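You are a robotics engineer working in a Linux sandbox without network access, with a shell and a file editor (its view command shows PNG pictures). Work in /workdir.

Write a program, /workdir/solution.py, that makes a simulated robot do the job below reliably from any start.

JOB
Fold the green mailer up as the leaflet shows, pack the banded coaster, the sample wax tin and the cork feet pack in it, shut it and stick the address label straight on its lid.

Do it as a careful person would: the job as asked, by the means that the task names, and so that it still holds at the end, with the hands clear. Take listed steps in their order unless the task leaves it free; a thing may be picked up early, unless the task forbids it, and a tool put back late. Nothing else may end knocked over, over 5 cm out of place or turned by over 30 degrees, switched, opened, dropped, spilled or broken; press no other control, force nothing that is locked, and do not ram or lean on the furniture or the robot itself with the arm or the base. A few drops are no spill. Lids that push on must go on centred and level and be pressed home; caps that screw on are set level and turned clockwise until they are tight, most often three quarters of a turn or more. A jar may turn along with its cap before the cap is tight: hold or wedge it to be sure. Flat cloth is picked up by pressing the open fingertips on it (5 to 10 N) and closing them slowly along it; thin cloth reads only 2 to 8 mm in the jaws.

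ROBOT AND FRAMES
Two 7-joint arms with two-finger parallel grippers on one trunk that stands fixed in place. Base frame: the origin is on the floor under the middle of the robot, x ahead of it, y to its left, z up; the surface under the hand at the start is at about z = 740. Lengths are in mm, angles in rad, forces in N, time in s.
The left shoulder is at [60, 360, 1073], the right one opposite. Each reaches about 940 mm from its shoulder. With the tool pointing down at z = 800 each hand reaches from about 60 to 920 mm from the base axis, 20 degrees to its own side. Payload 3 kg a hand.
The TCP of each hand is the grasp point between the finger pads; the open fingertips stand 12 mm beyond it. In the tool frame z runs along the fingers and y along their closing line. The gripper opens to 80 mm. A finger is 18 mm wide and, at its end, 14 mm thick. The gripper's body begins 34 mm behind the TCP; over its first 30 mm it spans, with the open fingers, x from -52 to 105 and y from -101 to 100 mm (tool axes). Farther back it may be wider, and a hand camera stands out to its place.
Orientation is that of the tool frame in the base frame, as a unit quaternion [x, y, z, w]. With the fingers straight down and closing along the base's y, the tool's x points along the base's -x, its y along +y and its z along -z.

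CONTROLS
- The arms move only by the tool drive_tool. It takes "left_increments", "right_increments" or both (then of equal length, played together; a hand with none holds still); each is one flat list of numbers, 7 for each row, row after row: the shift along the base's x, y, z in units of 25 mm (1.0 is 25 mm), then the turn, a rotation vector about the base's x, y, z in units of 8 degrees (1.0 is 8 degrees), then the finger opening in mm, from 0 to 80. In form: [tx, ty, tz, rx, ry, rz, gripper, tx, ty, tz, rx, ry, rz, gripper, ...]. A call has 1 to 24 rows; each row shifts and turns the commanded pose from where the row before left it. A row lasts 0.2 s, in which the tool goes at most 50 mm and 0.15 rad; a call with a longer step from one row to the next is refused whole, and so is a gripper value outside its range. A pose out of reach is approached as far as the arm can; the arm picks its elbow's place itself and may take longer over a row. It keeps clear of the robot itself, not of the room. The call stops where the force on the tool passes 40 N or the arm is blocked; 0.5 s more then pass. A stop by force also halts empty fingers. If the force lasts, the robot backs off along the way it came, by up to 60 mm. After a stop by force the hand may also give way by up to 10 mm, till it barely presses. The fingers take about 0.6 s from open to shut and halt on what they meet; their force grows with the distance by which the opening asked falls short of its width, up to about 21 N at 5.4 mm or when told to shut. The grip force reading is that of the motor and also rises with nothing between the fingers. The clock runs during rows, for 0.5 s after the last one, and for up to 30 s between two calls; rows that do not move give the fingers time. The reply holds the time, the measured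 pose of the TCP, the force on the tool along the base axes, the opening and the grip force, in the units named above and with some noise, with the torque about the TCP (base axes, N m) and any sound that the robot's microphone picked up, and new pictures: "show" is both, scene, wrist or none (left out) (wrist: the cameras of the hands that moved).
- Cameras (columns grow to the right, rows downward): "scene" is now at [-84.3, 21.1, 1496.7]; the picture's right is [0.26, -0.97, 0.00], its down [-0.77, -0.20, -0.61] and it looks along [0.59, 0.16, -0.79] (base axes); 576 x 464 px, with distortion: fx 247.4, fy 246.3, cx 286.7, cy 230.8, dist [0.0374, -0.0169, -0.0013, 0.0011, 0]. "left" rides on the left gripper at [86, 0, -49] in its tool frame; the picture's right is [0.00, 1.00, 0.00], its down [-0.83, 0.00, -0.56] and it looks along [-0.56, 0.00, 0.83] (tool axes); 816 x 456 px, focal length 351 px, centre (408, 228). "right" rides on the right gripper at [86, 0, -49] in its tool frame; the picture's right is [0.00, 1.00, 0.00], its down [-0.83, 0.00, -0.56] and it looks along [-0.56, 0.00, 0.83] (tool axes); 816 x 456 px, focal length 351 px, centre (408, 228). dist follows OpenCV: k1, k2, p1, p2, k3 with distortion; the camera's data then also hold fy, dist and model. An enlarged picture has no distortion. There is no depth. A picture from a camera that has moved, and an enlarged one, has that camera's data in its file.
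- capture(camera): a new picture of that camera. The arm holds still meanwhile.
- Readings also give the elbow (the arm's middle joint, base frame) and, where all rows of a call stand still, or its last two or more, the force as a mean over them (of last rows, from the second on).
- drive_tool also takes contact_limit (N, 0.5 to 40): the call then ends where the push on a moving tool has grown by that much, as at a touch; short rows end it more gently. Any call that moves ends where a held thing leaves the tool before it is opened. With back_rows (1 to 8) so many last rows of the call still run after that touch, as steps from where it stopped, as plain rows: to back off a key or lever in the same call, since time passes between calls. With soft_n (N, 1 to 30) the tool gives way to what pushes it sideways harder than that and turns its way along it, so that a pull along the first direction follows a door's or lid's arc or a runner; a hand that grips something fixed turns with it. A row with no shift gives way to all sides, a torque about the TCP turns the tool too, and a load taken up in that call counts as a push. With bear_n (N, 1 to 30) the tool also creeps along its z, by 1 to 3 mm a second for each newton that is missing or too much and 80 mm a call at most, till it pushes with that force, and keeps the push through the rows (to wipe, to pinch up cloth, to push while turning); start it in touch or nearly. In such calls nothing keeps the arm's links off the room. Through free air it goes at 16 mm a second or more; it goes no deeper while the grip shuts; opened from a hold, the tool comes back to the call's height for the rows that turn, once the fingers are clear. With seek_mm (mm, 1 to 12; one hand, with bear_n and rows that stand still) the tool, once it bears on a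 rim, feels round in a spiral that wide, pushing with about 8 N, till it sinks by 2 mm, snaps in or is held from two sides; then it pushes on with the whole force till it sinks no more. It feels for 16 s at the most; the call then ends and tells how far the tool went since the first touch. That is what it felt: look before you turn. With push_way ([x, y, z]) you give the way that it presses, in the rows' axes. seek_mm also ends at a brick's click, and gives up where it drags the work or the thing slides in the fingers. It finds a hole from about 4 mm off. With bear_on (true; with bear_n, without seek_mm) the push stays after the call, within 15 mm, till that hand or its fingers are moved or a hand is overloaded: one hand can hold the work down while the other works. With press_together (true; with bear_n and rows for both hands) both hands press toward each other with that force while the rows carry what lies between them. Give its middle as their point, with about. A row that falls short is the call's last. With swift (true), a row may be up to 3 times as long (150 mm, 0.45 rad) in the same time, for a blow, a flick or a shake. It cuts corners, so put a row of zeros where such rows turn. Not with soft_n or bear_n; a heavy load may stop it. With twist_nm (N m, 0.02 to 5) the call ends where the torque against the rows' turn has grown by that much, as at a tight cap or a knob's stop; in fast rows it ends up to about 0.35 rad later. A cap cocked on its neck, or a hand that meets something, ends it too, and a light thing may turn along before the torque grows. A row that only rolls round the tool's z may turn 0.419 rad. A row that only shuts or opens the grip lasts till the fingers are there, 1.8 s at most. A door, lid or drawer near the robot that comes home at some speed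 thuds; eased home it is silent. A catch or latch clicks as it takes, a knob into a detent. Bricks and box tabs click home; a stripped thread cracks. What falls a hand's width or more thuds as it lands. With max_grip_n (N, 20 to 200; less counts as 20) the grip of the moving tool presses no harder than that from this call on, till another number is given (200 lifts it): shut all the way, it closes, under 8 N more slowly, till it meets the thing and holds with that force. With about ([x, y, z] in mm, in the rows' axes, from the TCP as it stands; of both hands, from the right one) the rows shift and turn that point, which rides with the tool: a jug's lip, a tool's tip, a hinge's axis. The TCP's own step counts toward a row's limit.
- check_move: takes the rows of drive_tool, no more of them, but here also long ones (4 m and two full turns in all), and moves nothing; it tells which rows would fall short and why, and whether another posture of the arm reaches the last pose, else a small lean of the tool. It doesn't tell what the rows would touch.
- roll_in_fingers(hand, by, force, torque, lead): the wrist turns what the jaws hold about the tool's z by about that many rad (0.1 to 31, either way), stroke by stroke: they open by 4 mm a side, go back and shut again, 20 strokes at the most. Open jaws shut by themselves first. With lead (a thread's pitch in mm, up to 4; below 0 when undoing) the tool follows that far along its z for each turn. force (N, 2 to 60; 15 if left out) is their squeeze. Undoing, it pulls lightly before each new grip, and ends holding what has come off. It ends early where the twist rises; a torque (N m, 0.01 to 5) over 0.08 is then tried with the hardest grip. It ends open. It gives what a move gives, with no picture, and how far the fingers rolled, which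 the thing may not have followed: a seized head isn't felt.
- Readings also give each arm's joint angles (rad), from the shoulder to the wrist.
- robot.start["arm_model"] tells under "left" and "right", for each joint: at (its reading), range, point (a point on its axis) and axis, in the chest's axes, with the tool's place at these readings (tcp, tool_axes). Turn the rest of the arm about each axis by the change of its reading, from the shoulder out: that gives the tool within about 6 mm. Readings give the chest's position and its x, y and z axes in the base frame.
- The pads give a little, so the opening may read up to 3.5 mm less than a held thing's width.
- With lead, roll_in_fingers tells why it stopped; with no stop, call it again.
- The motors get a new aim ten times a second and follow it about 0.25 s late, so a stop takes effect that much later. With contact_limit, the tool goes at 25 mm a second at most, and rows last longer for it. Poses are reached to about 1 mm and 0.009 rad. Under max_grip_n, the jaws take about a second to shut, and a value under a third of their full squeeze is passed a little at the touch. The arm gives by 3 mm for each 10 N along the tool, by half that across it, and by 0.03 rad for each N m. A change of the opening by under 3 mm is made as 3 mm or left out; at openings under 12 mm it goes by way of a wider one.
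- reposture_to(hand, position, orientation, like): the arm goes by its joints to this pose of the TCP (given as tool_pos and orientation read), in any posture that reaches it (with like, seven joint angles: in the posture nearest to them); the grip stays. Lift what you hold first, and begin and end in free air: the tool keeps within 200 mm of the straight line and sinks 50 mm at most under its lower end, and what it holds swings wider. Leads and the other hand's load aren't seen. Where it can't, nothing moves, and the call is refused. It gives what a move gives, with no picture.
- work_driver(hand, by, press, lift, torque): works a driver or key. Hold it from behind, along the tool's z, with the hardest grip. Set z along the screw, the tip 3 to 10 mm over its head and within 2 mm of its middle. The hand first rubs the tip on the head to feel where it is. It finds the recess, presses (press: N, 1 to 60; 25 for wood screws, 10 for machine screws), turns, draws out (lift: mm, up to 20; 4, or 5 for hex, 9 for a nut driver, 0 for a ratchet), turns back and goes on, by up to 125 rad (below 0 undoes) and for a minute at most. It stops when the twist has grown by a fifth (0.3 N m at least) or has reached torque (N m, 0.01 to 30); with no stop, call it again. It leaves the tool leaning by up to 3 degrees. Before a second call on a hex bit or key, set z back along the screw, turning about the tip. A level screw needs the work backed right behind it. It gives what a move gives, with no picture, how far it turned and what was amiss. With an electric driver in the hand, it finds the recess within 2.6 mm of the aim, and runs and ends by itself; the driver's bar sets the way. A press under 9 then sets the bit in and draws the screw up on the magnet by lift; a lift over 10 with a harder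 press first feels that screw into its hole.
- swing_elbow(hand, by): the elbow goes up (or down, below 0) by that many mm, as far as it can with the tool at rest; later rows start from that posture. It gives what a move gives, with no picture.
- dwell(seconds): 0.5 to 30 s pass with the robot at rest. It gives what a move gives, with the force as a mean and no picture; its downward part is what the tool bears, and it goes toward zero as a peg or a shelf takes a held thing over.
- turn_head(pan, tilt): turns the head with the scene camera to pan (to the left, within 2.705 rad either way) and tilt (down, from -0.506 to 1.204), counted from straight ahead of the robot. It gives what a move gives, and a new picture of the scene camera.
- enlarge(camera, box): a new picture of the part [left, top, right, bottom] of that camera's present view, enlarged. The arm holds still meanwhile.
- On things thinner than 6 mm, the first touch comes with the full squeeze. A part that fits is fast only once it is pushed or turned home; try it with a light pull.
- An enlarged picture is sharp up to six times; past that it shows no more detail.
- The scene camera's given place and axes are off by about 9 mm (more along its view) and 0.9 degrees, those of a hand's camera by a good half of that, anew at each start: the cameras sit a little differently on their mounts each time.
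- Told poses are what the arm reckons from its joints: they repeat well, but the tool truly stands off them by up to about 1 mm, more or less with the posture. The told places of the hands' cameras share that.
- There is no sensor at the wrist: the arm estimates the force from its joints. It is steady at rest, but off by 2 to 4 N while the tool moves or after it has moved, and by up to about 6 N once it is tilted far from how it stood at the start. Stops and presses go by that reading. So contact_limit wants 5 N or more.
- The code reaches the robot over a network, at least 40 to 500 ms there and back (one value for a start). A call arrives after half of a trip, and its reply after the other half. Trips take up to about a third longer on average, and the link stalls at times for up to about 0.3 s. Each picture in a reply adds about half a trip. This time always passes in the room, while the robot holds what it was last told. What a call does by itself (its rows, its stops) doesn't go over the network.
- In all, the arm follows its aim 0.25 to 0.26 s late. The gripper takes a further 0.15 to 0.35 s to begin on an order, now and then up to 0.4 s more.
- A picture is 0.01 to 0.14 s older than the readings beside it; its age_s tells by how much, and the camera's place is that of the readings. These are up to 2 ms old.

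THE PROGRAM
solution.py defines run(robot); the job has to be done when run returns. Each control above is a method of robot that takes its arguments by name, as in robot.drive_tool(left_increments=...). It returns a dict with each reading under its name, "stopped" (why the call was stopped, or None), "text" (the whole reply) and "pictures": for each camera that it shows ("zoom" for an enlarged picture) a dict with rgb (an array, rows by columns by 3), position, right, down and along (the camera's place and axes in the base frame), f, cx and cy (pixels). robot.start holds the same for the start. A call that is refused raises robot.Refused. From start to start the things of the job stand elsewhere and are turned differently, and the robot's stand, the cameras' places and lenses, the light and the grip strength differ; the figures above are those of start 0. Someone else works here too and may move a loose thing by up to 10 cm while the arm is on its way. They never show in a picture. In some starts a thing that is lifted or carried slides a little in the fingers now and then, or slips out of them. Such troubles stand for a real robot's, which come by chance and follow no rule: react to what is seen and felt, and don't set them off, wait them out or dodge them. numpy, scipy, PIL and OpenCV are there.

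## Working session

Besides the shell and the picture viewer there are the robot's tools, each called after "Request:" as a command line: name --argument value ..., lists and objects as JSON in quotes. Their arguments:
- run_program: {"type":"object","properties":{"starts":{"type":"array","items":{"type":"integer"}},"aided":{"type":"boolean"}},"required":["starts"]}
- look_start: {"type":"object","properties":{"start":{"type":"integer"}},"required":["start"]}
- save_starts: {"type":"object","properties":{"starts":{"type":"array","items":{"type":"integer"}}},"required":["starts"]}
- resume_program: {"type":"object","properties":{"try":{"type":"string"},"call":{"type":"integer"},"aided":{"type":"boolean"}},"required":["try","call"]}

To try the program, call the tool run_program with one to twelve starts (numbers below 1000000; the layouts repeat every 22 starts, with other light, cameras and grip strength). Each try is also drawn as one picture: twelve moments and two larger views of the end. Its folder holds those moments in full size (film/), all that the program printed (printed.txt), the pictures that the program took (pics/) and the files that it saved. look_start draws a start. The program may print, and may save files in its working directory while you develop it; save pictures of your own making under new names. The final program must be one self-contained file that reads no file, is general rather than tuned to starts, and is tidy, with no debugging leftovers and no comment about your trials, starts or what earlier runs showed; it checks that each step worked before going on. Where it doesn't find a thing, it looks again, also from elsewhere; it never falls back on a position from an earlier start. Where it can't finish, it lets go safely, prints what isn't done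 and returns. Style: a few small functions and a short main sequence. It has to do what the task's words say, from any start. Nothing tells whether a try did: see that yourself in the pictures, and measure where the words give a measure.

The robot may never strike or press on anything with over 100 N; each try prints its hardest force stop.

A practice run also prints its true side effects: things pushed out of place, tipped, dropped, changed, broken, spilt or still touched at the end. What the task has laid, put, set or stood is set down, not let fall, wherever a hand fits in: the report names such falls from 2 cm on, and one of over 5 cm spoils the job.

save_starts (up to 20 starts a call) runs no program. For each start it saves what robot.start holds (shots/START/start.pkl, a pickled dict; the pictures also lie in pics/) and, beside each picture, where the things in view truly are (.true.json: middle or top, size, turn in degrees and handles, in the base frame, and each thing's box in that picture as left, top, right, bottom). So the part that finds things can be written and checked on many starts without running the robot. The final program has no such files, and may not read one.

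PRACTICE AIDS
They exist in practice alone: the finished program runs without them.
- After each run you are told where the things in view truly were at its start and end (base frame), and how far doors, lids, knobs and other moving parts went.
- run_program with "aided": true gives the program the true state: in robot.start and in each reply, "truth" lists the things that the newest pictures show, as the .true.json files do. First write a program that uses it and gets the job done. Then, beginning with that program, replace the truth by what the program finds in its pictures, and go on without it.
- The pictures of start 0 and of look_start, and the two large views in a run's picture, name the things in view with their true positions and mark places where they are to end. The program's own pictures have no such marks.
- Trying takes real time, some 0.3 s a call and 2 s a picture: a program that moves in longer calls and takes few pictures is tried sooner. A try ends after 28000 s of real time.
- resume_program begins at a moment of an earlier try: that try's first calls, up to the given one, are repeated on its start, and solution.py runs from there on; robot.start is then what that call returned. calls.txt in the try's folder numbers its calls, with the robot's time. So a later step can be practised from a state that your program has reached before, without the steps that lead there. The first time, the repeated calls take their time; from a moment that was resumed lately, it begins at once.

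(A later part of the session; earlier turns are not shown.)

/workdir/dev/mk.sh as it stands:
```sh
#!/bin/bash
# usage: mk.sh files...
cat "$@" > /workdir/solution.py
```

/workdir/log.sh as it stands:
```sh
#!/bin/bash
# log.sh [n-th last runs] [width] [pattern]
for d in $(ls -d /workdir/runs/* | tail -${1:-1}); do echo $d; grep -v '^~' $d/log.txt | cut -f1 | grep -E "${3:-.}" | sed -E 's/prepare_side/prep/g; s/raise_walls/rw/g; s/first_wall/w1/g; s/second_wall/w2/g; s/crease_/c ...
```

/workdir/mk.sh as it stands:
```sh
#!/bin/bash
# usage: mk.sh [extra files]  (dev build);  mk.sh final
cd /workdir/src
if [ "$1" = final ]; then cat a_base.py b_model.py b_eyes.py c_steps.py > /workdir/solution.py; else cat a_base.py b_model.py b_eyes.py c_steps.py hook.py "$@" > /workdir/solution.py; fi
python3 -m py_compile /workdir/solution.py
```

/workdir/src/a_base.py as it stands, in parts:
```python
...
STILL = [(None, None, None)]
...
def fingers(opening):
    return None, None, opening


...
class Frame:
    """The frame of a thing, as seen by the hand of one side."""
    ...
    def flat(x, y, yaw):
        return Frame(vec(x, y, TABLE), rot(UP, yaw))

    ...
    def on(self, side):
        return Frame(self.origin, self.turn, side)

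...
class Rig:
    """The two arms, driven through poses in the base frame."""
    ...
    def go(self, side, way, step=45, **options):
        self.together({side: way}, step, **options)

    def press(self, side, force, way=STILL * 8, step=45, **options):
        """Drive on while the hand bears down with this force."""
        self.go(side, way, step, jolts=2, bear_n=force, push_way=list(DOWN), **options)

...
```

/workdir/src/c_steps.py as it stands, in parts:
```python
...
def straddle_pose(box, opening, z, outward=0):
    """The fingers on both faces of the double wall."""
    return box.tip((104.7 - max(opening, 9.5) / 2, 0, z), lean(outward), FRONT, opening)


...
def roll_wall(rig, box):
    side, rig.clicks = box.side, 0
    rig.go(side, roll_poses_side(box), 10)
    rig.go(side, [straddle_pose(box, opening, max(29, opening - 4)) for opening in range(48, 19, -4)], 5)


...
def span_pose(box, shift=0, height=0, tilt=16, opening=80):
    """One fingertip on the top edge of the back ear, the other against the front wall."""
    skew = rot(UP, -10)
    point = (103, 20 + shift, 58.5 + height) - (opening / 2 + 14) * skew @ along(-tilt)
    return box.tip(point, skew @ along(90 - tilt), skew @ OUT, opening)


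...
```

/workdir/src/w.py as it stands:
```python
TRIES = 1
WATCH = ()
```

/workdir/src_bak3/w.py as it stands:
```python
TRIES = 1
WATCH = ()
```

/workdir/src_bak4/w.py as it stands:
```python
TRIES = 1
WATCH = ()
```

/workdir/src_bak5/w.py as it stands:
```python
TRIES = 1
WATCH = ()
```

Request:
run_program --starts '[132,139,157,159,160,164]' --aided true

```text
start 132: the program ran to its end; ended at 1011 s after 528 calls; force stops 0; side effects: none; picture: runs/136_start132/film.png
truly, at the start (base frame, mm): green mailer middle [469.0, 180.0, 741.0], turned -64.0 degrees; banded coaster middle [320.0, 432.0, 791.0], turned -90.0 degrees; green mailer inside top [472.0, 182.0, 743.0], turned -64.0 degrees; sample wax tin middle [639.0, 539.0, 748.0], turned -21.0 degrees; cork feet pack middle [426.0, 490.0, 748.0], turned -139.0 degrees; address label middle [408.0, -210.0, 815.0], turned -100.0 degrees; coaster stand middle [320.0, 432.0, 748.0], turned -54.0 degrees; green mailer right front ear middle [440.0, 22.0, 741.0], turned to -0.0 degrees (shut 90.0, open 0.0); green mailer right outer wall middle [530.0, 57.0, 741.0], turned to 0.0 degrees (shut 90.0, open 0.0); green mailer right wall top middle [546.0, 24.0, 741.0], turned to 0.0 degrees (shut 90.0, open 0.0); green mailer right inner wall middle [562.0, -8.0, 741.0], turned to 0.0 degrees (shut 90.0, open 0.0); green mailer left inner wall middle [376.0, 368.0, 741.0], turned to 0.0 degrees (shut 90.0, open 0.0); green mailer front wall middle [382.0, 137.0, 741.0], turned to 0.0 degrees (shut 90.0, open 0.0); green mailer right back ear middle [612.0, 107.0, 741.0], turned to 0.0 degrees (shut 90.0, open 0.0); green mailer left wall top middle [392.0, 336.0, 741.0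], turned to 0.0 degrees (shut 90.0, open 0.0); green mailer left back ear middle [498.0, 338.0, 741.0], turned to 0.0 degrees (shut 90.0, open 0.0)
truly, at the end (base frame, mm): green mailer middle [499.0, 101.0, 741.0], turned -89.0 degrees; address label middle [501.0, 101.0, 808.0], turned -89.0 degrees; coaster stand middle [320.0, 432.0, 748.0], turned -54.0 degrees
truly, parts that move: green mailer right front ear turns from 90 (shut) to 0 (open) degrees: -0 at the start, -0 to 148.1 on the way, 89.6 at the end; green mailer right outer wall turns from 90 (shut) to 0 (open) degrees: 0 at the start, -0.2 to 90.4 on the way, 89.6 at the end; green mailer right wall top turns from 90 (shut) to 0 (open) degrees: 0 at the start, 0 to 89.8 on the way, 87 at the end; green mailer right inner wall turns from 90 (shut) to 0 (open) degrees: 0 at the start, 0 to 117.9 on the way, 92.4 at the end; green mailer left inner wall turns from 90 (shut) to 0 (open) degrees: 0 at the start, 0 to 109.3 on the way, 89.6 at the end; green mailer front wall turns from 90 (shut) to 0 (open) degrees: 0 at the start, -20.1 to 120.8 on the way, 89.4 at the end; green mailer right back ear turns from 90 (shut) to 0 (open) degrees: 0 at the start, 0 to 154.3 on the way, 89.6 at the end; green mailer left wall top turns from 90 (shut) to 0 (open) degrees: 0 at the start, 0 to 98.4 on the way, 89.8 at the end

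start 139: the program ran to its end; ended at 957 s after 488 calls; force stops 0; side effects: none; picture: runs/136_start139/film.png
truly, at the start (base frame, mm): green mailer middle [489.0, 59.0, 741.0], turned -64.0 degrees; banded coaster middle [512.0, 380.0, 791.0], turned -90.0 degrees; green mailer inside top [492.0, 61.0, 743.0], turned -64.0 degrees; sample wax tin middle [748.0, 360.0, 748.0], turned -171.0 degrees; cork feet pack middle [472.0, 540.0, 748.0], turned 27.0 degrees; address label middle [499.0, -302.0, 815.0], turned -59.0 degrees; coaster stand middle [512.0, 380.0, 748.0], turned -91.0 degrees; green mailer left inner wall middle [395.0, 247.0, 741.0], turned to 0.0 degrees (shut 90.0, open 0.0); green mailer left back ear middle [517.0, 217.0, 741.0], turned to 0.0 degrees (shut 90.0, open 0.0); green mailer right front ear middle [460.0, -99.0, 741.0], turned to -0.0 degrees (shut 90.0, open 0.0); green mailer left wall top middle [411.0, 214.0, 741.0], turned to 0.0 degrees (shut 90.0, open 0.0); green mailer right outer wall middle [550.0, -64.0, 741.0], turned to 0.0 degrees (shut 90.0, open 0.0); green mailer right wall top middle [566.0, -97.0, 741.0], turned to 0.0 degrees (shut 90.0, open 0.0); green mailer left outer wall middle [428.0, 181.0, 741.0], turned to 0.0 degrees (shut 90.0, open 0.0); green mailer left lid wing middle [611.0, 250.0, 741.0], turned to 0.0 degrees (shut 90.0, open 0.0); green mailer front wall middle [401.0, 15.0, 741.0], turned to 0.0 degrees (shut 90.0, open 0.0)
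truly, at the end (base frame, mm): green mailer middle [520.0, 52.0, 741.0], turned -90.0 degrees; address label middle [522.0, 52.0, 808.0], turned -89.0 degrees; rod pad middle [397.0, 800.0, 759.0], turned -90.0 degrees
truly, parts that move: green mailer left inner wall turns from 90 (shut) to 0 (open) degrees: 0 at the start, 0 to 105.4 on the way, 89.9 at the end; green mailer left back ear turns from 90 (shut) to 0 (open) degrees: 0 at the start, 0 to 153.1 on the way, 89.6 at the end; green mailer right front ear turns from 90 (shut) to 0 (open) degrees: -0 at the start, -0 to 147.5 on the way, 89.6 at the end; green mailer left wall top turns from 90 (shut) to 0 (open) degrees: 0 at the start, 0 to 98.4 on the way, 89.5 at the end; green mailer right outer wall turns from 90 (shut) to 0 (open) degrees: 0 at the start, -0.9 to 90.4 on the way, 89.6 at the end; green mailer right wall top turns from 90 (shut) to 0 (open) degrees: 0 at the start, 0 to 89.5 on the way, 86.5 at the end; green mailer left outer wall turns from 90 (shut) to 0 (open) degrees: 0 at the start, 0 to 90.4 on the way, 89.6 at the end; green mailer left lid wing turns from 90 (shut) to 0 (open) degrees: 0 at the start, -0.4 to 151.6 on the way, 89.1 at the end

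start 157: the program ran to its end; ended at 893 s after 465 calls; force stops 0; side effects: none; picture: runs/136_start157/film.png
truly, at the start (base frame, mm): green mailer middle [497.0, -46.0, 741.0], turned -65.0 degrees; banded coaster middle [434.0, 243.0, 791.0], turned -90.0 degrees; green mailer inside top [500.0, -44.0, 743.0], turned -65.0 degrees; sample wax tin middle [462.0, 342.0, 748.0], turned -66.0 degrees; cork feet pack middle [631.0, 312.0, 748.0], turned -113.0 degrees; address label middle [555.0, -417.0, 815.0], turned -112.0 degrees; green mailer right outer wall middle [555.0, -170.0, 741.0], turned to 0.0 degrees (shut 90.0, open 0.0); green mailer right wall top middle [571.0, -203.0, 741.0], turned to 0.0 degrees (shut 90.0, open 0.0); green mailer right front ear middle [465.0, -203.0, 741.0], turned to -0.0 degrees (shut 90.0, open 0.0); green mailer right back ear middle [639.0, -121.0, 741.0], turned to 0.0 degrees (shut 90.0, open 0.0); green mailer right inner wall middle [587.0, -236.0, 741.0], turned to 0.0 degrees (shut 90.0, open 0.0); green mailer front wall middle [409.0, -88.0, 741.0], turned to 0.0 degrees (shut 90.0, open 0.0); green mailer back wall middle [585.0, -4.0, 741.0], turned to -0.0 degrees (shut 90.0, open 0.0); coaster stand middle [434.0, 243.0, 748.0], turned -110.0 degrees; green mailer right lid wing middle [723.0, -69.0, 741.0], turned to 0.0 degrees (shut 90.0, open 0.0); green mailer lid middle [672.0, 37.0, 741.0], turned to -0.0 degrees (shut 90.0, open 0.0)
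truly, at the end (base frame, mm): green mailer middle [493.0, -75.0, 741.0], turned -90.0 degrees; address label middle [497.0, -76.0, 808.0], turned -87.0 degrees; rod pad middle [397.0, 650.0, 759.0], turned -90.0 degrees; small gauge middle [557.0, 648.0, 768.0], turned -90.0 degrees; nut board middle [487.0, 708.0, 750.0], turned -90.0 degrees; label feeder middle [580.0, -428.0, 777.0], turned -111.0 degrees
truly, parts that move: green mailer right outer wall turns from 90 (shut) to 0 (open) degrees: 0 at the start, -1.8 to 90.4 on the way, 89.6 at the end; green mailer right wall top turns from 90 (shut) to 0 (open) degrees: 0 at the start, 0 to 95.2 on the way, 93.8 at the end; green mailer right front ear turns from 90 (shut) to 0 (open) degrees: -0 at the start, -0 to 148.5 on the way, 89.6 at the end; green mailer right back ear turns from 90 (shut) to 0 (open) degrees: 0 at the start, 0 to 154.2 on the way, 89.6 at the end; green mailer right inner wall turns from 90 (shut) to 0 (open) degrees: 0 at the start, 0 to 110 on the way, 85.6 at the end; green mailer front wall turns from 90 (shut) to 0 (open) degrees: 0 at the start, -24.8 to 119.3 on the way, 89.4 at the end; green mailer back wall turns from 90 (shut) to 0 (open) degrees: -0 at the start, -0 to 136.7 on the way, 90.6 at the end; green mailer right lid wing turns from 90 (shut) to 0 (open) degrees: 0 at the start, -1.4 to 150.9 on the way, 89.1 at the end

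start 159: the program ran to its end; ended at 712 s after 303 calls; force stops 0; side effects: none; picture: runs/136_start159/film.png
truly, at the start (base frame, mm): green mailer middle [527.0, -107.0, 741.0], turned -69.0 degrees; banded coaster middle [553.0, 321.0, 791.0], turned -90.0 degrees; green mailer inside top [531.0, -106.0, 743.0], turned -69.0 degrees; sample wax tin middle [553.0, 146.0, 748.0], turned 117.0 degrees; cork feet pack middle [635.0, 195.0, 748.0], turned -90.0 degrees; address label middle [499.0, -471.0, 815.0], turned -102.0 degrees; green mailer right wall top middle [591.0, -269.0, 741.0], turned to 0.0 degrees (shut 90.0, open 0.0); green mailer right inner wall middle [604.0, -303.0, 741.0], turned to 0.0 degrees (shut 90.0, open 0.0); green mailer right outer wall middle [578.0, -235.0, 741.0], turned to 0.0 degrees (shut 90.0, open 0.0); green mailer right front ear middle [485.0, -262.0, 741.0], turned to -0.0 degrees (shut 90.0, open 0.0); green mailer right back ear middle [664.0, -192.0, 741.0], turned to 0.0 degrees (shut 90.0, open 0.0); label feeder middle [525.0, -476.0, 777.0], turned -102.0 degrees; mailer leaflet middle [782.0, -448.0, 873.0], turned -90.0 degrees; coaster stand middle [553.0, 321.0, 748.0], turned -91.0 degrees; green mailer front wall middle [437.0, -143.0, 741.0], turned to 0.0 degrees (shut 90.0, open 0.0); green mailer right lid wing middle [751.0, -145.0, 741.0], turned to 0.0 degrees (shut 90.0, open 0.0)
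truly, at the end (base frame, mm): green mailer middle [448.0, -53.0, 804.0], turned -99.0 degrees; banded coaster middle [553.0, 321.0, 791.0], turned -90.0 degrees; green mailer inside top [450.0, -53.0, 801.0], turned -99.0 degrees; sample wax tin middle [569.0, 143.0, 748.0], turned 113.0 degrees; cork feet pack middle [635.0, 195.0, 748.0], turned -90.0 degrees; address label middle [499.0, -471.0, 815.0], turned -102.0 degrees; rod pad middle [397.0, 650.0, 759.0], turned -90.0 degrees; label feeder middle [525.0, -476.0, 777.0], turned -102.0 degrees; small gauge middle [557.0, 648.0, 768.0], turned -90.0 degrees; nut board middle [487.0, 708.0, 750.0], turned -90.0 degrees
truly, parts that move: green mailer right wall top turns from 90 (shut) to 0 (open) degrees: 0 at the start, 0 to 69.4 on the way, 39.6 at the end; green mailer right inner wall turns from 90 (shut) to 0 (open) degrees: 0 at the start, 0 to 130.7 on the way, 73.3 at the end; green mailer right outer wall turns from 90 (shut) to 0 (open) degrees: 0 at the start, -1.2 to 90.4 on the way, 41.8 at the end; green mailer right front ear turns from 90 (shut) to 0 (open) degrees: -0 at the start, -0.1 to 148.8 on the way, 84.4 at the end; green mailer right back ear turns from 90 (shut) to 0 (open) degrees: 0 at the start, 0 to 155.5 on the way, 87.3 at the end; green mailer front wall turns from 90 (shut) to 0 (open) degrees: 0 at the start, -24.4 to 116.8 on the way, 66.7 at the end; green mailer right lid wing turns from 90 (shut) to 0 (open) degrees: 0 at the start, -1.4 to 0.6 on the way, 0.6 at the end; green mailer back wall turns from 90 (shut) to 0 (open) degrees: -0 at the start, -0 to 136 on the way, 79.6 at the end

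start 160: the program ran to its end; ended at 1072 s after 487 calls; force stops 0; side effects: none; picture: runs/136_start160/film.png
truly, at the start (base frame, mm): green mailer middle [411.0, 77.0, 741.0], turned -110.0 degrees; banded coaster middle [441.0, 392.0, 791.0], turned 0.0 degrees; green mailer inside top [414.0, 76.0, 743.0], turned -110.0 degrees; sample wax tin middle [311.0, 281.0, 748.0], turned 62.0 degrees; cork feet pack middle [730.0, 258.0, 748.0], turned -16.0 degrees; address label middle [445.0, -346.0, 815.0], turned -95.0 degrees; coaster stand middle [441.0, 392.0, 748.0], turned -77.0 degrees; green mailer left inner wall middle [483.0, 275.0, 741.0], turned to 0.0 degrees (shut 90.0, open 0.0); green mailer right outer wall middle [363.0, -51.0, 741.0], turned to 0.0 degrees (shut 90.0, open 0.0); green mailer right back ear middle [457.0, -77.0, 741.0], turned to 0.0 degrees (shut 90.0, open 0.0); green mailer left wall top middle [470.0, 240.0, 741.0], turned to 0.0 degrees (shut 90.0, open 0.0); green mailer right wall top middle [351.0, -86.0, 741.0], turned to 0.0 degrees (shut 90.0, open 0.0); green mailer left front ear middle [364.0, 231.0, 741.0], turned to -0.0 degrees (shut 90.0, open 0.0); green mailer right inner wall middle [338.0, -120.0, 741.0], turned to 0.0 degrees (shut 90.0, open 0.0); green mailer left outer wall middle [458.0, 206.0, 741.0], turned to 0.0 degrees (shut 90.0, open 0.0); green mailer back wall middle [502.0, 44.0, 741.0], turned to -0.0 degrees (shut 90.0, open 0.0)
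truly, at the end (base frame, mm): green mailer middle [488.0, 19.0, 741.0], turned -90.0 degrees; address label middle [489.0, 19.0, 808.0], turned -90.0 degrees; small gauge middle [457.0, 748.0, 768.0], turned -90.0 degrees; coaster stand middle [441.0, 392.0, 748.0], turned -77.0 degrees; label feeder middle [471.0, -348.0, 777.0], turned -95.0 degrees
truly, parts that move: green mailer left inner wall turns from 90 (shut) to 0 (open) degrees: 0 at the start, 0 to 105.4 on the way, 89.4 at the end; green mailer right outer wall turns from 90 (shut) to 0 (open) degrees: 0 at the start, -1.3 to 90.4 on the way, 89.6 at the end; green mailer right back ear turns from 90 (shut) to 0 (open) degrees: 0 at the start, 0 to 155.1 on the way, 89.6 at the end; green mailer left wall top turns from 90 (shut) to 0 (open) degrees: 0 at the start, 0 to 98.4 on the way, 90 at the end; green mailer right wall top turns from 90 (shut) to 0 (open) degrees: 0 at the start, 0 to 87.5 on the way, 84.9 at the end; green mailer left front ear turns from 90 (shut) to 0 (open) degrees: -0 at the start, -0 to 151.3 on the way, 89.6 at the end; green mailer right inner wall turns from 90 (shut) to 0 (open) degrees: 0 at the start, 0 to 130.7 on the way, 94.5 at the end; green mailer left outer wall turns from 90 (shut) to 0 (open) degrees: 0 at the start, -1.2 to 90.4 on the way, 89.6 at the end

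start 164: the program ran to its end; ended at 936 s after 457 calls; force stops 0; side effects: none; picture: runs/136_start164/film.png
truly, at the start (base frame, mm): green mailer middle [556.0, -48.0, 741.0], turned -72.0 degrees; banded coaster middle [490.0, 275.0, 791.0], turned -90.0 degrees; green mailer inside top [560.0, -47.0, 743.0], turned -72.0 degrees; sample wax tin middle [720.0, 340.0, 748.0], turned 175.0 degrees; cork feet pack middle [725.0, 265.0, 748.0], turned -153.0 degrees; address label middle [527.0, -386.0, 815.0], turned -78.0 degrees; coaster stand middle [490.0, 275.0, 748.0], turned -84.0 degrees; green mailer left inner wall middle [492.0, 152.0, 741.0], turned to 0.0 degrees (shut 90.0, open 0.0); green mailer left wall top middle [503.0, 117.0, 741.0], turned to 0.0 degrees (shut 90.0, open 0.0); green mailer left outer wall middle [515.0, 82.0, 741.0], turned to 0.0 degrees (shut 90.0, open 0.0); green mailer left back ear middle [609.0, 104.0, 741.0], turned to 0.0 degrees (shut 90.0, open 0.0); label feeder middle [552.0, -380.0, 777.0], turned -78.0 degrees; green mailer right inner wall middle [620.0, -248.0, 741.0], turned to 0.0 degrees (shut 90.0, open 0.0); green mailer right wall top middle [609.0, -214.0, 741.0], turned to 0.0 degrees (shut 90.0, open 0.0); green mailer right outer wall middle [598.0, -179.0, 741.0], turned to 0.0 degrees (shut 90.0, open 0.0); green mailer left front ear middle [425.0, 45.0, 741.0], turned to -0.0 degrees (shut 90.0, open 0.0)
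truly, at the end (base frame, mm): green mailer middle [512.0, -20.0, 741.0], turned -90.0 degrees; address label middle [514.0, -19.0, 808.0], turned -89.0 degrees; rod pad middle [447.0, 700.0, 759.0], turned -90.0 degrees; label feeder middle [553.0, -381.0, 777.0], turned -78.0 degrees
truly, parts that move: green mailer left inner wall turns from 90 (shut) to 0 (open) degrees: 0 at the start, 0 to 105.2 on the way, 89.4 at the end; green mailer left wall top turns from 90 (shut) to 0 (open) degrees: 0 at the start, 0 to 98.3 on the way, 90 at the end; green mailer left outer wall turns from 90 (shut) to 0 (open) degrees: 0 at the start, -0.9 to 90.4 on the way, 89.6 at the end; green mailer left back ear turns from 90 (shut) to 0 (open) degrees: 0 at the start, 0 to 154.7 on the way, 89.6 at the end; green mailer right inner wall turns from 90 (shut) to 0 (open) degrees: 0 at the start, 0 to 132.2 on the way, 93.9 at the end; green mailer right wall top turns from 90 (shut) to 0 (open) degrees: 0 at the start, 0 to 88.2 on the way, 85.5 at the end; green mailer right outer wall turns from 90 (shut) to 0 (open) degrees: 0 at the start, -1.3 to 90.4 on the way, 89.6 at the end; green mailer left front ear turns from 90 (shut) to 0 (open) degrees: -0 at the start, -0.1 to 150.4 on the way, 89.6 at the end
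```

```bash
cd /workdir; for d in runs/136_*; do echo "$d: rounds $(grep -c '^.[0-9]* close_side/first_wall:13' $d/log.txt) $(grep -E 'Trouble|GAP|REFUSED|Not done' $d/log.txt | cut -c1-110 | tr '\n' '|')"; grep -E 'mis [0-9]{3,}' $d/log.txt | grep -v survey | cut -c1-150; done; sed -n '/^STEP 5/,$p' runs/136_start159/log.txt | cut -f1 | cut -c1-170 | head -90
```

```text
runs/136_start132: rounds 2 REFUSED pack/put_coaster:14 reposture_to it found no way there; nothing moved [2.04, -1.06, -1.09, 2.29, -1.26|REFUSED pack/put_coaster:14 reposture_to it found no way there; nothing moved [-1.1, 1.06, 2.05, 2.29, -1.26, |REFUSED pack/put_coaster:14 reposture_to it found no way there; nothing moved [2.17, -1.27, -1.07, 2.28, -1.41|REFUSED pack/put_coaster:14 reposture_to it found no way there; nothing moved [-0.97, 1.27, 2.07, 2.28, -1.41,|REFUSED pack/put_coaster:14 reposture_to it found no way there; nothing moved [1.89, -0.84, -1.07, 2.31, -1.09|Trouble: a move was stopped: stopped in row 3 (left hand): the held thing left the tool; the commanded pose is|Trouble: a move was stopped: stopped (left hand): the held thing left the tool; the commanded pose is now the |GAP -4.4|
@152 crease_flap locate at [482.25, 118.92, -99.26] err [0.2 0.5 0. ] mis 111 FW77 BW61 LFE86 LOW8(0) RFE85  
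@412 crease_lid locate at [493.52, 120.61, -90.54] err [ 0.7 -0.5 -0. ] mis 103 FW90 BW90  
runs/136_start139: rounds 2 Trouble: the back ear is not folded far enough|GAP -5.2|
@178 crease_flap/hold_front locate at [503.26, 65.36, -90.99] err [-0.4  0.3 -0.3] mis 266 FW67(59) BW63 LFE86 LOW8(0) RFE85  
runs/136_start157: rounds 2 GAP -4.6|
runs/136_start159: rounds 0 Trouble: the tabs did not click home|Trouble: the right hand has missed the card|Trouble: the outer is not folded far enough|
@39 raise_walls/raise_back locate at [526.45, -106.22, -68.61] err [-1.3 -0.5  0. ] mis 204 LFE=16  
@221 close_side/first_wall locate at [478.67, -52.75, -88.48] err [-0.7 -0.4  0. ] mis 130 FW65 BW92 LFE85 LOW=8 RFE85 ROW39(45)  
@280  locate at [477.4, -55.8, -91.95] mis 2651 B=30 FW=87 BW=-12 LBE=44 LOW=8 ROW=72  
@283 close_side/first_wall locate at [477.9, -57.2, -91.49] err [-4.8 16.7 -0.2] mis 945 B=29 FW67(87) BW75(-12) LFE85 LBE=44 LOW=8 LIW=3 LLW=-16 RFE8
@293  locate at [464.9, -54.11, -100.26] mis 1267 B=28 FW=87 BW=-16 TF=12 LBE=44 LOW=8 ROW=52 RIW=104  
@294 close_side locate at [465.08, -54.67, -100.14] mis 1308 B=28 FW=89 BW=-17 TF=12 LBE=44 LOW=9 ROW=50 RWT=72 RLW=-16  
@299  locate at [465.09, -53.67, -100.35] mis 1036 B=28 FW=89 BW=-17 TF=13 LBE=44 LOW=8 LIW=4 ROW=50 RWT=28 RLW=-12  
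@300 close_side locate at [463.42, -55.37, -99.89] mis 1263 B=28 FW=89 BW=-16 TF=12 LFE=72 LBE=44 LOW=8 LIW=4 ROW=50 RWT=68 RLW=-16  
runs/136_start160: rounds 2 REFUSED pack/put_flat:10 reposture_to it found no way there; nothing moved [-0.76, 0.79, 1.83, 2.08, -0.87, 1.|REFUSED pack/put_flat:10 reposture_to it found no way there; nothing moved [-0.68, 1.01, 1.87, 2.05, -1.06, 1.|Trouble: a move was stopped: stopped (left hand): the held thing left the tool; the commanded pose is now the |GAP -4.5|
@93 raise_walls locate at [423.67, -4.04, -93.24] err [ 1.   0.7 -0.2] mis 412 FW=61 BW=63  
@100 fold_ears locate at [424.7, -4.36, -93.29] err [ 0.6  0.8 -0.1] mis 407 FW78 BW63  
@119 fold_ears locate at [429.04, -5.87, -92.48] err [0.8 1.1 0.5] mis 441 FW=61 BW=63  
@122 fold_ears/hold_front locate at [428.88, -5.49, -92.57] err [0.4 0.9 0.2] mis 422 FW68 BW63(66)  
@126 fold_ears locate at [429.93, -5.02, -92.19] err [1.  1.1 0.3] mis 480 FW78 BW63  
@148 crease_flap/hold_front locate at [434.06, -3.06, -92.93] err [-0.   1.  -0.2] mis 182 FW68 BW63 LFE87 LOW8(0) RFE87  
@175 crease_flap locate at [438.42, -2.54, -93.26] err [ 0.5  0.5 -0.3] mis 492 FW=61 BW=66 LOW=8 ROW=45  
runs/136_start164: rounds 2 GAP -4.2|
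@185 close_side/first_wall locate at [503.2, -31.13, -90.01] err [-0.8 -0.7  0.3] mis 272 FW68(62) BW92 LFE86 LOW=8 ROW38(45)  
STEP 5 call 211 t=379 close_side 
~212 close_side/first_wall:1  L [-1 -1 -2] 35.9 R [ 1 -1  0] 0.0 
~213 close_side/first_wall:1  L [ 0  0 -1] 35.9 R [3 1 2] 29.9 
@213 close_side/first_wall locate at [476.59, -52.85, -88.13] err [-1.4 -0.4 -0.4] mis 0 FW65(62) BW63 LOW=8 RFE85 ROW45  
~216 close_side/first_wall:1  L [ 0  1 -1] 35.9 R [1 0 1] 29.9 
~217 close_side/first_wall:1  L [ 0  1 -1] 35.9 R [2 0 2] 2.4 
~218 close_side/first_wall:1  L [ 0  0 -1] 35.9 R [1 1 2] 2.4 
~219 close_side/first_wall:1  L [ 0  0 -1] 35.9 R [ 6 -1 24] 2.4 
~220 close_side/first_wall:1  L [-1  0 -1] 35.9 R [ 4  0 21] 2.4 
~221 close_side/first_wall:1  L [-1 -2  0] 79.4 R [ 4  0 21] 2.4 
@221 close_side/first_wall locate at [478.67, -52.75, -88.48] err [-0.7 -0.4  0. ] mis 130 FW65 BW92 LFE85 LOW=8 RFE85 ROW39(45)  
~225 close_side/first_wall:1  L [ 0 -1 -1] 79.4 R [ 6 -1 21] 2.4 
~226 close_side/first_wall:1  L [-1 -3  0] 79.6 R [ 4  0 21] 2.4 
~227 close_side/first_wall:1  L [-4 -3 21] 80.1 R [ 5  0 23] 2.4 
~228 close_side/first_wall:1  L [-4 -6 23] 76.1 R [ 5  1 23] 2.4 
~229 close_side/first_wall:1  L [-2 -9 22] 75.9 R [ 2  0 -2] 0.0 
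@229 close_side/first_wall locate at [479.04, -53.25, -88.58] err [-0.5 -0.9 -0.3] mis 0 FW87 BW=86 LFE85 LOW8 ROW=40  
~233 close_side/first_wall:4  L [-1 -9 22] 75.7 R [ 1  0 -2] 0.0 
~234 close_side/first_wall:4  L [-3 -9 23] 75.9 R [ 3 -1 -1] 0.0 
~235 close_side/first_wall:4  L [-1 -8 22] 75.9 R [ 2  0 -1] 0.0 
~236 close_side/first_wall:4  L [-1 -7 23] 75.9 R [ 2 -2  0] 0.0 
~237 close_side/first_wall:4  L [-1 -7 22] 75.9 R [ 4  0 -1] 0.0 
~238 close_side/first_wall:5  L [-1 -5 10] 76.1 R [ 4  0 -1] 0.0 
@238 close_side/first_wall locate at [479.71, -53.48, -88.76] err [ 0.1 -1.2 -0.4] mis 31 FW86 BW=86 LFE85 LOW8 ROW86(91) RWT5(0) RIW5(0)  
~242 close_side/first_wall:8  L [ 0 -3 10] 76.1 R [ 0 -1  0] 51.7 
#243 NOTE close_side/first_wall:8 ['stopped in row 10 (right hand): the held thing left the tool; the commanded pose is now the measured one']
#243 close_side/first_wall:8 | BW=91 FW=86 LBE=90 LFE=85 LOW=8 RBE=90 RFE=90 RIW=131 ROW=90 RWT=34 | [483, -52, 742] -88.0 0 L [ 0 -3 10] 76.1 R [1 0 1] 18.9 
~246 close_side/first_wall:8  L [-1 -2 10] 76.1 R [-1  0  0] 18.5 
~247 close_side/first_wall:10  L [ 1 -1 -2] 80.1 R [ 1 -1  1] 20.0 
~248 close_side/first_wall:11  L [ 1 -1 -2] 80.1 R [ 1 -1  0] 8.8 
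~249 close_side/first_wall:11  L [ 0 -2 -2] 80.1 R [1 0 2] 9.0 
~250 close_side/first_wall:11  L [-1 -1 -2] 80.1 R [ 5 -1 28] 9.0 
~251 close_side/first_wall:11  L [-1 -1 -2] 80.1 R [ 4 -3 29] 14.1 
~252 close_side/first_wall:11  L [-1 -2 -1] 80.1 R [1 1 4] 14.3 
~253 close_side/first_wall:11  L [ 0  0 -1] 80.1 R [3 1 0] 9.0 
~254 close_side/first_wall:11  L [ 0  0 -1] 80.1 R [ 6 -4 26] 9.0 
~255 close_side/first_wall:11  L [ 1  0 -1] 80.1 R [ 5 -3 28] 14.3 
~256 close_side/first_wall:11  L [ 0 -1  0] 80.1 R [2 2 8] 14.1 
~257 close_side/first_wall:11  L [ 0 -1  0] 80.1 R [ 2 -1 22] 8.8 
~258 close_side/first_wall:11  L [ 0 -1  0] 80.1 R [ 2 -2 28] 9.0 
~259 close_side/first_wall:11  L [ 0 -1  0] 80.1 R [ 3 -3 30] 14.1 
~260 close_side/first_wall:11  L [ 1 -1  0] 80.1 R [1 0 7] 14.1 
~261 close_side/first_wall:11  L [ 1 -1  0] 80.1 R [ 2 -2 24] 9.0 
~262 close_side/first_wall:11  L [ 1 -1  0] 80.1 R [ 4 -3 31] 9.0 
~263 close_side/first_wall:11  L [ 1 -1  0] 80.1 R [ 2 -1 29] 14.1 
~264 close_side/first_wall:11  L [ 0 -1  0] 80.1 R [-1  2  4] 14.3 
~265 close_side/first_wall:11  L [ 0 -1 -1] 80.1 R [2 1 0] 8.8 
~266 close_side/first_wall:11  L [ 0 -1 -1] 80.1 R [ 7 -3 29] 8.8 
~267 close_side/first_wall:11  L [ 0 -1 -1] 80.1 R [ 4 -3 28] 14.1 
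~268 close_side/first_wall:11  L [ 0 -1  0] 80.1 R [2 0 7] 14.1 
~269 close_side/first_wall:11  L [ 1 -1 -1] 80.1 R [ 5 -5 25] 9.0 
~270 close_side/first_wall:11  L [ 1 -1 -1] 80.1 R [ 3 -4 27] 9.0 
~271 close_side/first_wall:11  L [ 1 -1 -1] 80.1 R [ 4 -5 28] 14.1 
~272 close_side/first_wall:11  L [ 0 -2 -1] 80.1 R [ 2 -1 11] 14.1 
SNAG 273 the tabs did not click home | BW=83 FW=83 LBE=87 LFE=85 LOW=8 RFE=90 RIW=112 ROW=90 RWT=65 | [487, -55, 741] -89.0 0 L [ 0 -2 -1] 80.1 R [ 2 -1 11] 14.1
Trouble: the tabs did not click home
~275 let_go:10  L [ 0 -1 -3] 80.1 R [1 0 9] 14.1 
~276 let_go:11  L [ 0 -1 -3] 80.1 R [1 0 8] 14.1 
~277 let_go:10  L [-1  0 -2] 80.1 R [ 1 -1 -1] 28.4 
~278 let_go:11  L [ 0 -1 -2] 80.1 R [ 2  0 -1] 28.2 
~279 let_go:13  L [0 1 0] 80.1 R [0 1 0] 28.2 
~280 let_go:13  L [ 0 -1 -2] 80.1 R [0 0 0] 28.2 
@280  locate at [477.4, -55.8, -91.95] mis 2651 B=30 FW=87 BW=-12 LBE=44 LOW=8 ROW=72  
~282 close_side/first_wall:1  L [-1 -1 -1] 80.1 R [ 1 -1  1] 28.2 
~283 close_side/first_wall:1  L [ 0 -1 -2] 80.1 R [1 0 3] 31.2 
@283 close_side/first_wall locate at [477.9, -57.2, -91.49] err [-4.8 16.7 -0.2] mis 945 B=29 FW67(87) BW75(-12) LFE85 LBE=44 LOW=8 LIW=3 LLW=-16 RFE85 RBE85(80) ROW52(71
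~286 close_side/first_wall:1  L [-1 -2  0] 80.1 R [ 1 -1  6] 31.2 
~287 close_side/first_wall:1  L [-1 -2  0] 80.1 R [ 1 -1  6] 0.0 
SNAG 288 the right hand has missed the card | BW=80 FW=86 RBE=87 RFE=84 RIW=78 ROW=38 RWT=42 | [448, -53, 804] -99.0 80 L [-1 -2  0] 80.1 R [ 1 -1  6] 0.0
Trouble: the right hand has missed the card
~290 let_go:10  L [-1 -1  0] 80.1 R [1 0 0] 14.1 
~291 let_go:11  L [0 0 0] 80.1 R [3 0 0] 14.1 
~292 let_go:13  L [0 0 0] 80.1 R [3 0 0] 14.1 
~293 let_go:13  L [-1 -2 -2] 80.1 R [2 0 1] 14.1 
@293  locate at [464.9, -54.11, -100.26] mis 1267 B=28 FW=87 BW=-16 TF=12 LBE=44 LOW=8 ROW=52 RIW=104  
@294 close_side locate at [465.08, -54.67, -100.14] mis 1308 B=28 FW=89 BW=-17 TF=12 LBE=44 LOW=9 ROW=50 RWT=72 RLW=-16  
SNAG 296 the outer is not folded far enough |  | [448, -53, 804] -99.0 80 L [-1 -2 -2] 80.1 R [2 1 1] 14.1
Trouble: the outer is not folded far enough
~298 let_go:13  L [-1 -2 -2] 80.1 R [2 1 1] 14.1 
~299 let_go:13  L [-1 -2 -2] 80.1 R [2 1 1] 14.1 
@299  locate at [465.09, -53.67, -100.35] mis 1036 B=28 FW=89 BW=-17 TF=13 LBE=44 LOW=8 LIW=4 ROW=50 RWT=28 RLW=-12  
@300 close_side locate at [463.42, -55.37, -99.89] mis 1263 B=28 FW=89 BW=-16 TF=12 LFE=72 LBE=44 LOW=8 LIW=4 ROW=50 RWT=68 RLW=-16  
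SNAG 302 the outer is not folded far enough |  | [448, -53, 804] -99.0 80 L [-1 -2 -2] 80.1 R [2 1 1] 14.1
END t=652 calls=303
```

```bash
cd /workdir; for b in 1 2 3; do echo == $b; grep -h -A24 '^def first_wall' src_bak$b/*.py | tail -14; done; for r in $(ls -d runs/* | awk -F'[/_]' '$2>=40 && $2<=125 && $2%6==0'); do [ -f $r/solution.py ] && echo "$r $(grep -A30 '^def first_wall' $r/solution.py | sed '/^$/q' | grep -oE 'roll_wall|lock_wall|span_pose\(box.on\(-side\), -6|park\(-side\)' | tr '\n' ' ')"; done | awk '!s[substr($0,index($0," "))]++'
```

```text
== 1
    rig.aim[-side] = rig.pose(-side)
    rig.go(-side, [span_pose(box.on(-side), -6, 15), span_pose(box.on(-side), -20, 70)], 8)
    lock_wall(rig, box)
    rig.park(side)
    eyes.locate(side, front=87, back=88, front_ear=90, back_ear=90, top=90, inner=90)


def second_wall(rig, eyes, side):
    hold_front(rig, eyes.box.on(-side), 87)
    box = eyes.locate().on(side)
    tip_up(rig, box, 26, -104.7, 87)
    lift_flap(rig, box, 26, -104.7, 87)
    box = eyes.locate(side, outer=90).on(side)
    roll_wall(rig, box)
== 2
    box = eyes.locate(side, outer=88).on(side)
    eyes.demand(side, outer=80)
    roll_wall(rig, box)
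    rig.aim[-side] = rig.pose(-side)
    rig.go(-side, [span_pose(box.on(-side), -6, 15), span_pose(box.on(-side), -20, 70)], 8)
    lock_wall(rig, box)
    leave_wall(rig, box)
    rig.park(-side)
    eyes.locate(side, front=87, back=88, **WALL)


def second_wall(rig, eyes, side):
    hold_front(rig, eyes.box.on(-side), 87)
    box = eyes.locate().on(side)
== 3
    box = eyes.locate(side, outer=88).on(side)
    eyes.demand(side, outer=80)
    roll_wall(rig, box)
    rig.aim[-side] = rig.pose(-side)
    rig.go(-side, [span_pose(box.on(-side), -6, 15), span_pose(box.on(-side), -20, 70)], 8)
    lock_wall(rig, box)
    leave_wall(rig, box)
    rig.park(-side)
    eyes.locate(side, front=87, back=88, **WALL)


def second_wall(rig, eyes, side):
    hold_front(rig, eyes, -side, 87)
    box = eyes.locate().on(side)
runs/042_start1 
runs/102_start1 roll_wall span_pose(box.on(-side), -6 lock_wall 
runs/120_start6 roll_wall span_pose(box.on(-side), -6 lock_wall park(-side) 
```

```bash
cd /workdir; cp src/t.py src/full.py; cat > src/t.py <<'EOF'
WATCH = ('roll_wall', 'lock2')
def lock2(rig, box):
    side = box.side
    for pose in [straddle_pose(box, 14, 29, -3), straddle_pose(box, 7.5, 29, 2), straddle_pose(box, 7.5, 29, 8)]:
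        rig.go(side, [pose], 5, turn=0.04)
    for _ in range(3):
        rig.go(side, [straddle_pose(box, 7.5, 29, outward) for outward in (-6, 8, 0)], turn=0.06, jolts=2)
        rig.press(side, 29, STILL * 14)
        rig.press(side, 29, [fingers(14)] + STILL * 10)
        position, tool = rig.aim[side] = rig.pose(side)
        rig.go(side, [(position + (0, 0, 9), None, None)])
        if rig.clicks >= 2: break
    rig.aim[-side] = rig.pose(-side)
    rig.go(-side, [span_pose(box.on(-side), -6, 15), span_pose(box.on(-side), -20, 70)], 8)
def main(robot):
    rig = Rig(robot); box = DEV.box = Frame.flat(479.71, -53.48, -88.76)
    roll_wall(rig, box); lock2(rig, box)
EOF
./mk.sh w.py t.py; sed -n '238,242p' runs/136_start159/calls.txt
```

```text
238 424.8 s drive_tool
239 424.9 s enlarge
240 425.0 s capture
241 425.1 s capture
242 428.5 s drive_tool
```

Request:
resume_program --try "136_start159" --call 241 --aided true

```text
start 159: the program ran to its end; ended at 470 s after 36 calls; force stops 0; side effects: pk box right inner is still touched; pk box right roll is still touched; picture: runs/137_start159/film.png
truly, at the start (base frame, mm): green mailer middle [527.0, -107.0, 741.0], turned -69.0 degrees; banded coaster middle [553.0, 321.0, 791.0], turned -90.0 degrees; green mailer inside top [531.0, -106.0, 743.0], turned -69.0 degrees; sample wax tin middle [553.0, 146.0, 748.0], turned 117.0 degrees; cork feet pack middle [635.0, 195.0, 748.0], turned -90.0 degrees; address label middle [499.0, -471.0, 815.0], turned -102.0 degrees; green mailer right wall top middle [591.0, -269.0, 741.0], turned to 0.0 degrees (shut 90.0, open 0.0); green mailer right inner wall middle [604.0, -303.0, 741.0], turned to 0.0 degrees (shut 90.0, open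 0.0); green mailer right outer wall middle [578.0, -235.0, 741.0], turned to 0.0 degrees (shut 90.0, open 0.0); green mailer right front ear middle [485.0, -262.0, 741.0], turned to -0.0 degrees (shut 90.0, open 0.0); green mailer right back ear middle [664.0, -192.0, 741.0], turned to 0.0 degrees (shut 90.0, open 0.0); label feeder middle [525.0, -476.0, 777.0], turned -102.0 degrees; mailer leaflet middle [782.0, -448.0, 873.0], turned -90.0 degrees; coaster stand middle [553.0, 321.0, 748.0], turned -91.0 degrees; green mailer front wall middle [437.0, -143.0, 741.0], turned to 0.0 degrees (shut 90.0, open 0.0); green mailer right lid wing middle [751.0, -145.0, 741.0], turned to 0.0 degrees (shut 90.0, open 0.0)
truly, at the end (base frame, mm): green mailer middle [485.0, -55.0, 741.0], turned -89.0 degrees; banded coaster middle [553.0, 321.0, 791.0], turned -90.0 degrees; green mailer inside top [489.0, -55.0, 743.0], turned -89.0 degrees; sample wax tin middle [567.0, 143.0, 748.0], turned 113.0 degrees; cork feet pack middle [635.0, 195.0, 748.0], turned -90.0 degrees; address label middle [499.0, -471.0, 815.0], turned -102.0 degrees; green mailer right inner wall middle [487.0, -149.0, 778.0], turned to 107.6 degrees (shut 90.0, open 0.0); green mailer right outer wall middle [487.0, -158.0, 775.0], turned to 90.1 degrees (shut 90.0, open 0.0); green mailer right wall top middle [487.0, -155.0, 810.0], turned to 67.2 degrees (shut 90.0, open 0.0); green mailer right front ear middle [448.0, -156.0, 777.0], turned to 89.8 degrees (shut 90.0, open 0.0); green mailer right back ear middle [526.0, -154.0, 777.0], turned to 89.7 degrees (shut 90.0, open 0.0); green mailer front wall middle [417.0, -57.0, 775.0], turned to 83.2 degrees (shut 90.0, open 0.0); green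 mailer back wall middle [553.0, -53.0, 775.0], turned to 83.2 degrees (shut 90.0, open 0.0); green mailer right lid wing middle [569.0, -170.0, 871.0], turned to -1.4 degrees (shut 90.0, open 0.0); green mailer left back ear middle [521.0, 49.0, 777.0], turned to 84.7 degrees (shut 90.0, open 0.0); green mailer left outer wall middle [481.0, 82.0, 746.0], turned to 8.1 degrees (shut 90.0, open 0.0)
truly, parts that move: green mailer right wall top turns from 90 (shut) to 0 (open) degrees: 0 at the start, 0 to 69.5 on the way, 67.2 at the end; green mailer right inner wall turns from 90 (shut) to 0 (open) degrees: 0 at the start, 0 to 133.5 on the way, 107.6 at the end; green mailer right outer wall turns from 90 (shut) to 0 (open) degrees: 0 at the start, -1.2 to 90.5 on the way, 90.1 at the end; green mailer right front ear turns from 90 (shut) to 0 (open) degrees: -0 at the start, -0.1 to 148.8 on the way, 89.8 at the end; green mailer right back ear turns from 90 (shut) to 0 (open) degrees: 0 at the start, 0 to 155.5 on the way, 89.7 at the end; green mailer front wall turns from 90 (shut) to 0 (open) degrees: 0 at the start, -24.4 to 116.8 on the way, 83.2 at the end; green mailer right lid wing turns from 90 (shut) to 0 (open) degrees: 0 at the start, -1.4 to 0.2 on the way, -1.4 at the end; green mailer back wall turns from 90 (shut) to 0 (open) degrees: -0 at the start, -0 to 136 on the way, 83.2 at the end
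```

```bash
cd /workdir; ./log.sh 1 190
```

```text
/workdir/runs/137_start159
#1 roll_wall:2 | BW=92 FW=86 LBE=90 LFE=85 LOW=8 RBE=90 RFE=90 RIW=113 ROW=90 RWT=21 | [482, -53, 741] -88.0 0 L [ 3 -4 12] 76.1 R [-1 -1  2] 51.9 
#3 roll_wall:3 | BW=91 FW=86 LBE=89 LFE=85 LOW=8 RBE=90 RFE=90 RIW=133 ROW=90 RWT=28 | [483, -53, 742] -88.0 0 L [ 0 -2 10] 76.1 R [-3 -2  2] 21.3 
#5 lock2:3 | BW=91 FW=86 LBE=89 LFE=85 LOW=8 RBE=90 RFE=90 RIW=128 ROW=90 RWT=42 | [483, -53, 742] -88.0 0 L [ 1 -1 10] 76.1 R [-2  1  3] 15.0 
#7 lock2:3 | BW=91 FW=86 LBE=89 LFE=85 LOW=8 RBE=90 RFE=90 RIW=124 ROW=90 RWT=55 | [484, -53, 741] -88.0 0 L [ 1 -2 10] 76.1 R [-4  2 -1] 9.2 
#9 lock2:3 | BW=91 FW=86 LBE=86 LFE=85 LOW=8 RBE=90 RFE=90 RIW=122 ROW=90 RWT=58 | [484, -56, 742] -88.0 0 L [ 1 -1 10] 76.1 R [ 0  1 -1] 10.6 
#11 lock2:5 | BW=91 FW=86 LBE=87 LFE=85 LOW=8 RBE=90 RFE=90 RIW=120 ROW=90 RWT=60 | [484, -54, 742] -89.0 0 L [-1  0  9] 76.1 R [ 4 -2  0] 9.0 
#13 lock2:6 | BW=91 FW=86 LBE=87 LFE=85 LOW=8 RBE=90 RFE=90 RIW=117 ROW=90 RWT=63 | [484, -54, 741] -89.0 0 L [ 0  0 10] 76.1 R [ 9 -7 29] 9.0 
#15 lock2:7 | BW=91 FW=85 LBE=87 LFE=85 LOW=8 RBE=90 RFE=90 RIW=106 ROW=90 RWT=69 | [484, -54, 741] -89.0 0 L [-1  0 10] 76.1 R [ 9 -8 28] 14.1 
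#17 lock2:9 | BW=91 FW=85 LBE=87 LFE=85 LOW=8 RBE=90 RFE=90 RIW=109 ROW=90 RWT=67 | [484, -54, 741] -89.0 0 L [-2 -1 10] 76.1 R [ 1 -1  6] 14.3 
#19 lock2:5 | BW=91 FW=84 LBE=87 LFE=85 LOW=8 RBE=90 RFE=90 RIW=112 ROW=90 RWT=68 | [484, -54, 741] -89.0 0 L [ 1 -1  9] 76.1 R [ 5 -2 20] 9.0 
#21 lock2:6 | BW=91 FW=84 LBE=87 LFE=85 LOW=8 RBE=90 RFE=90 RIW=111 ROW=90 RWT=69 | [484, -54, 741] -89.0 0 L [-1  0  9] 76.1 R [ 7 -3 29] 9.0 
#23 lock2:7 | BW=91 FW=84 LBE=87 LFE=85 LOW=8 RBE=90 RFE=90 RIW=109 ROW=90 RWT=70 | [484, -54, 741] -89.0 0 L [-1 -1 10] 76.1 R [ 5 -1 26] 14.1 
#25 lock2:9 | BW=91 FW=84 LBE=87 LFE=85 LOW=8 RBE=90 RFE=90 RIW=109 ROW=90 RWT=67 | [484, -54, 741] -89.0 0 L [-2 -2 10] 76.1 R [-1  3  3] 14.3 
#27 lock2:5 | BW=91 FW=84 LBE=86 LFE=85 LOW=8 RBE=90 RFE=90 RIW=119 ROW=90 RWT=60 | [484, -55, 742] -89.0 0 L [-1 -2 10] 76.1 R [ 2 -1  0] 9.0 
#29 lock2:6 | BW=91 FW=84 LBE=86 LFE=85 LOW=8 RBE=90 RFE=90 RIW=116 ROW=90 RWT=64 | [485, -55, 741] -89.0 0 L [ 0 -1  9] 76.1 R [10 -6 28] 9.0 
#31 lock2:7 | BW=91 FW=84 LBE=86 LFE=85 LOW=8 RBE=90 RFE=90 RIW=107 ROW=90 RWT=69 | [485, -55, 741] -89.0 0 L [-1 -2  9] 76.1 R [10 -6 29] 14.1 
#33 lock2:9 | BW=91 FW=84 LBE=86 LFE=85 LOW=8 RBE=90 RFE=90 RIW=107 ROW=90 RWT=67 | [485, -55, 741] -89.0 0 L [-1 -2 10] 76.1 R [ 2 -1  4] 14.3 
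#35 lock2:12 | BW=83 FW=83 LBE=85 LFE=85 RBE=90 RFE=90 RIW=108 ROW=90 RWT=67 | [485, -55, 741] -89.0 0 L [ 0  0 -1] 80.1 R [ 2 -1  5] 14.1 
END t=470 calls=36
```

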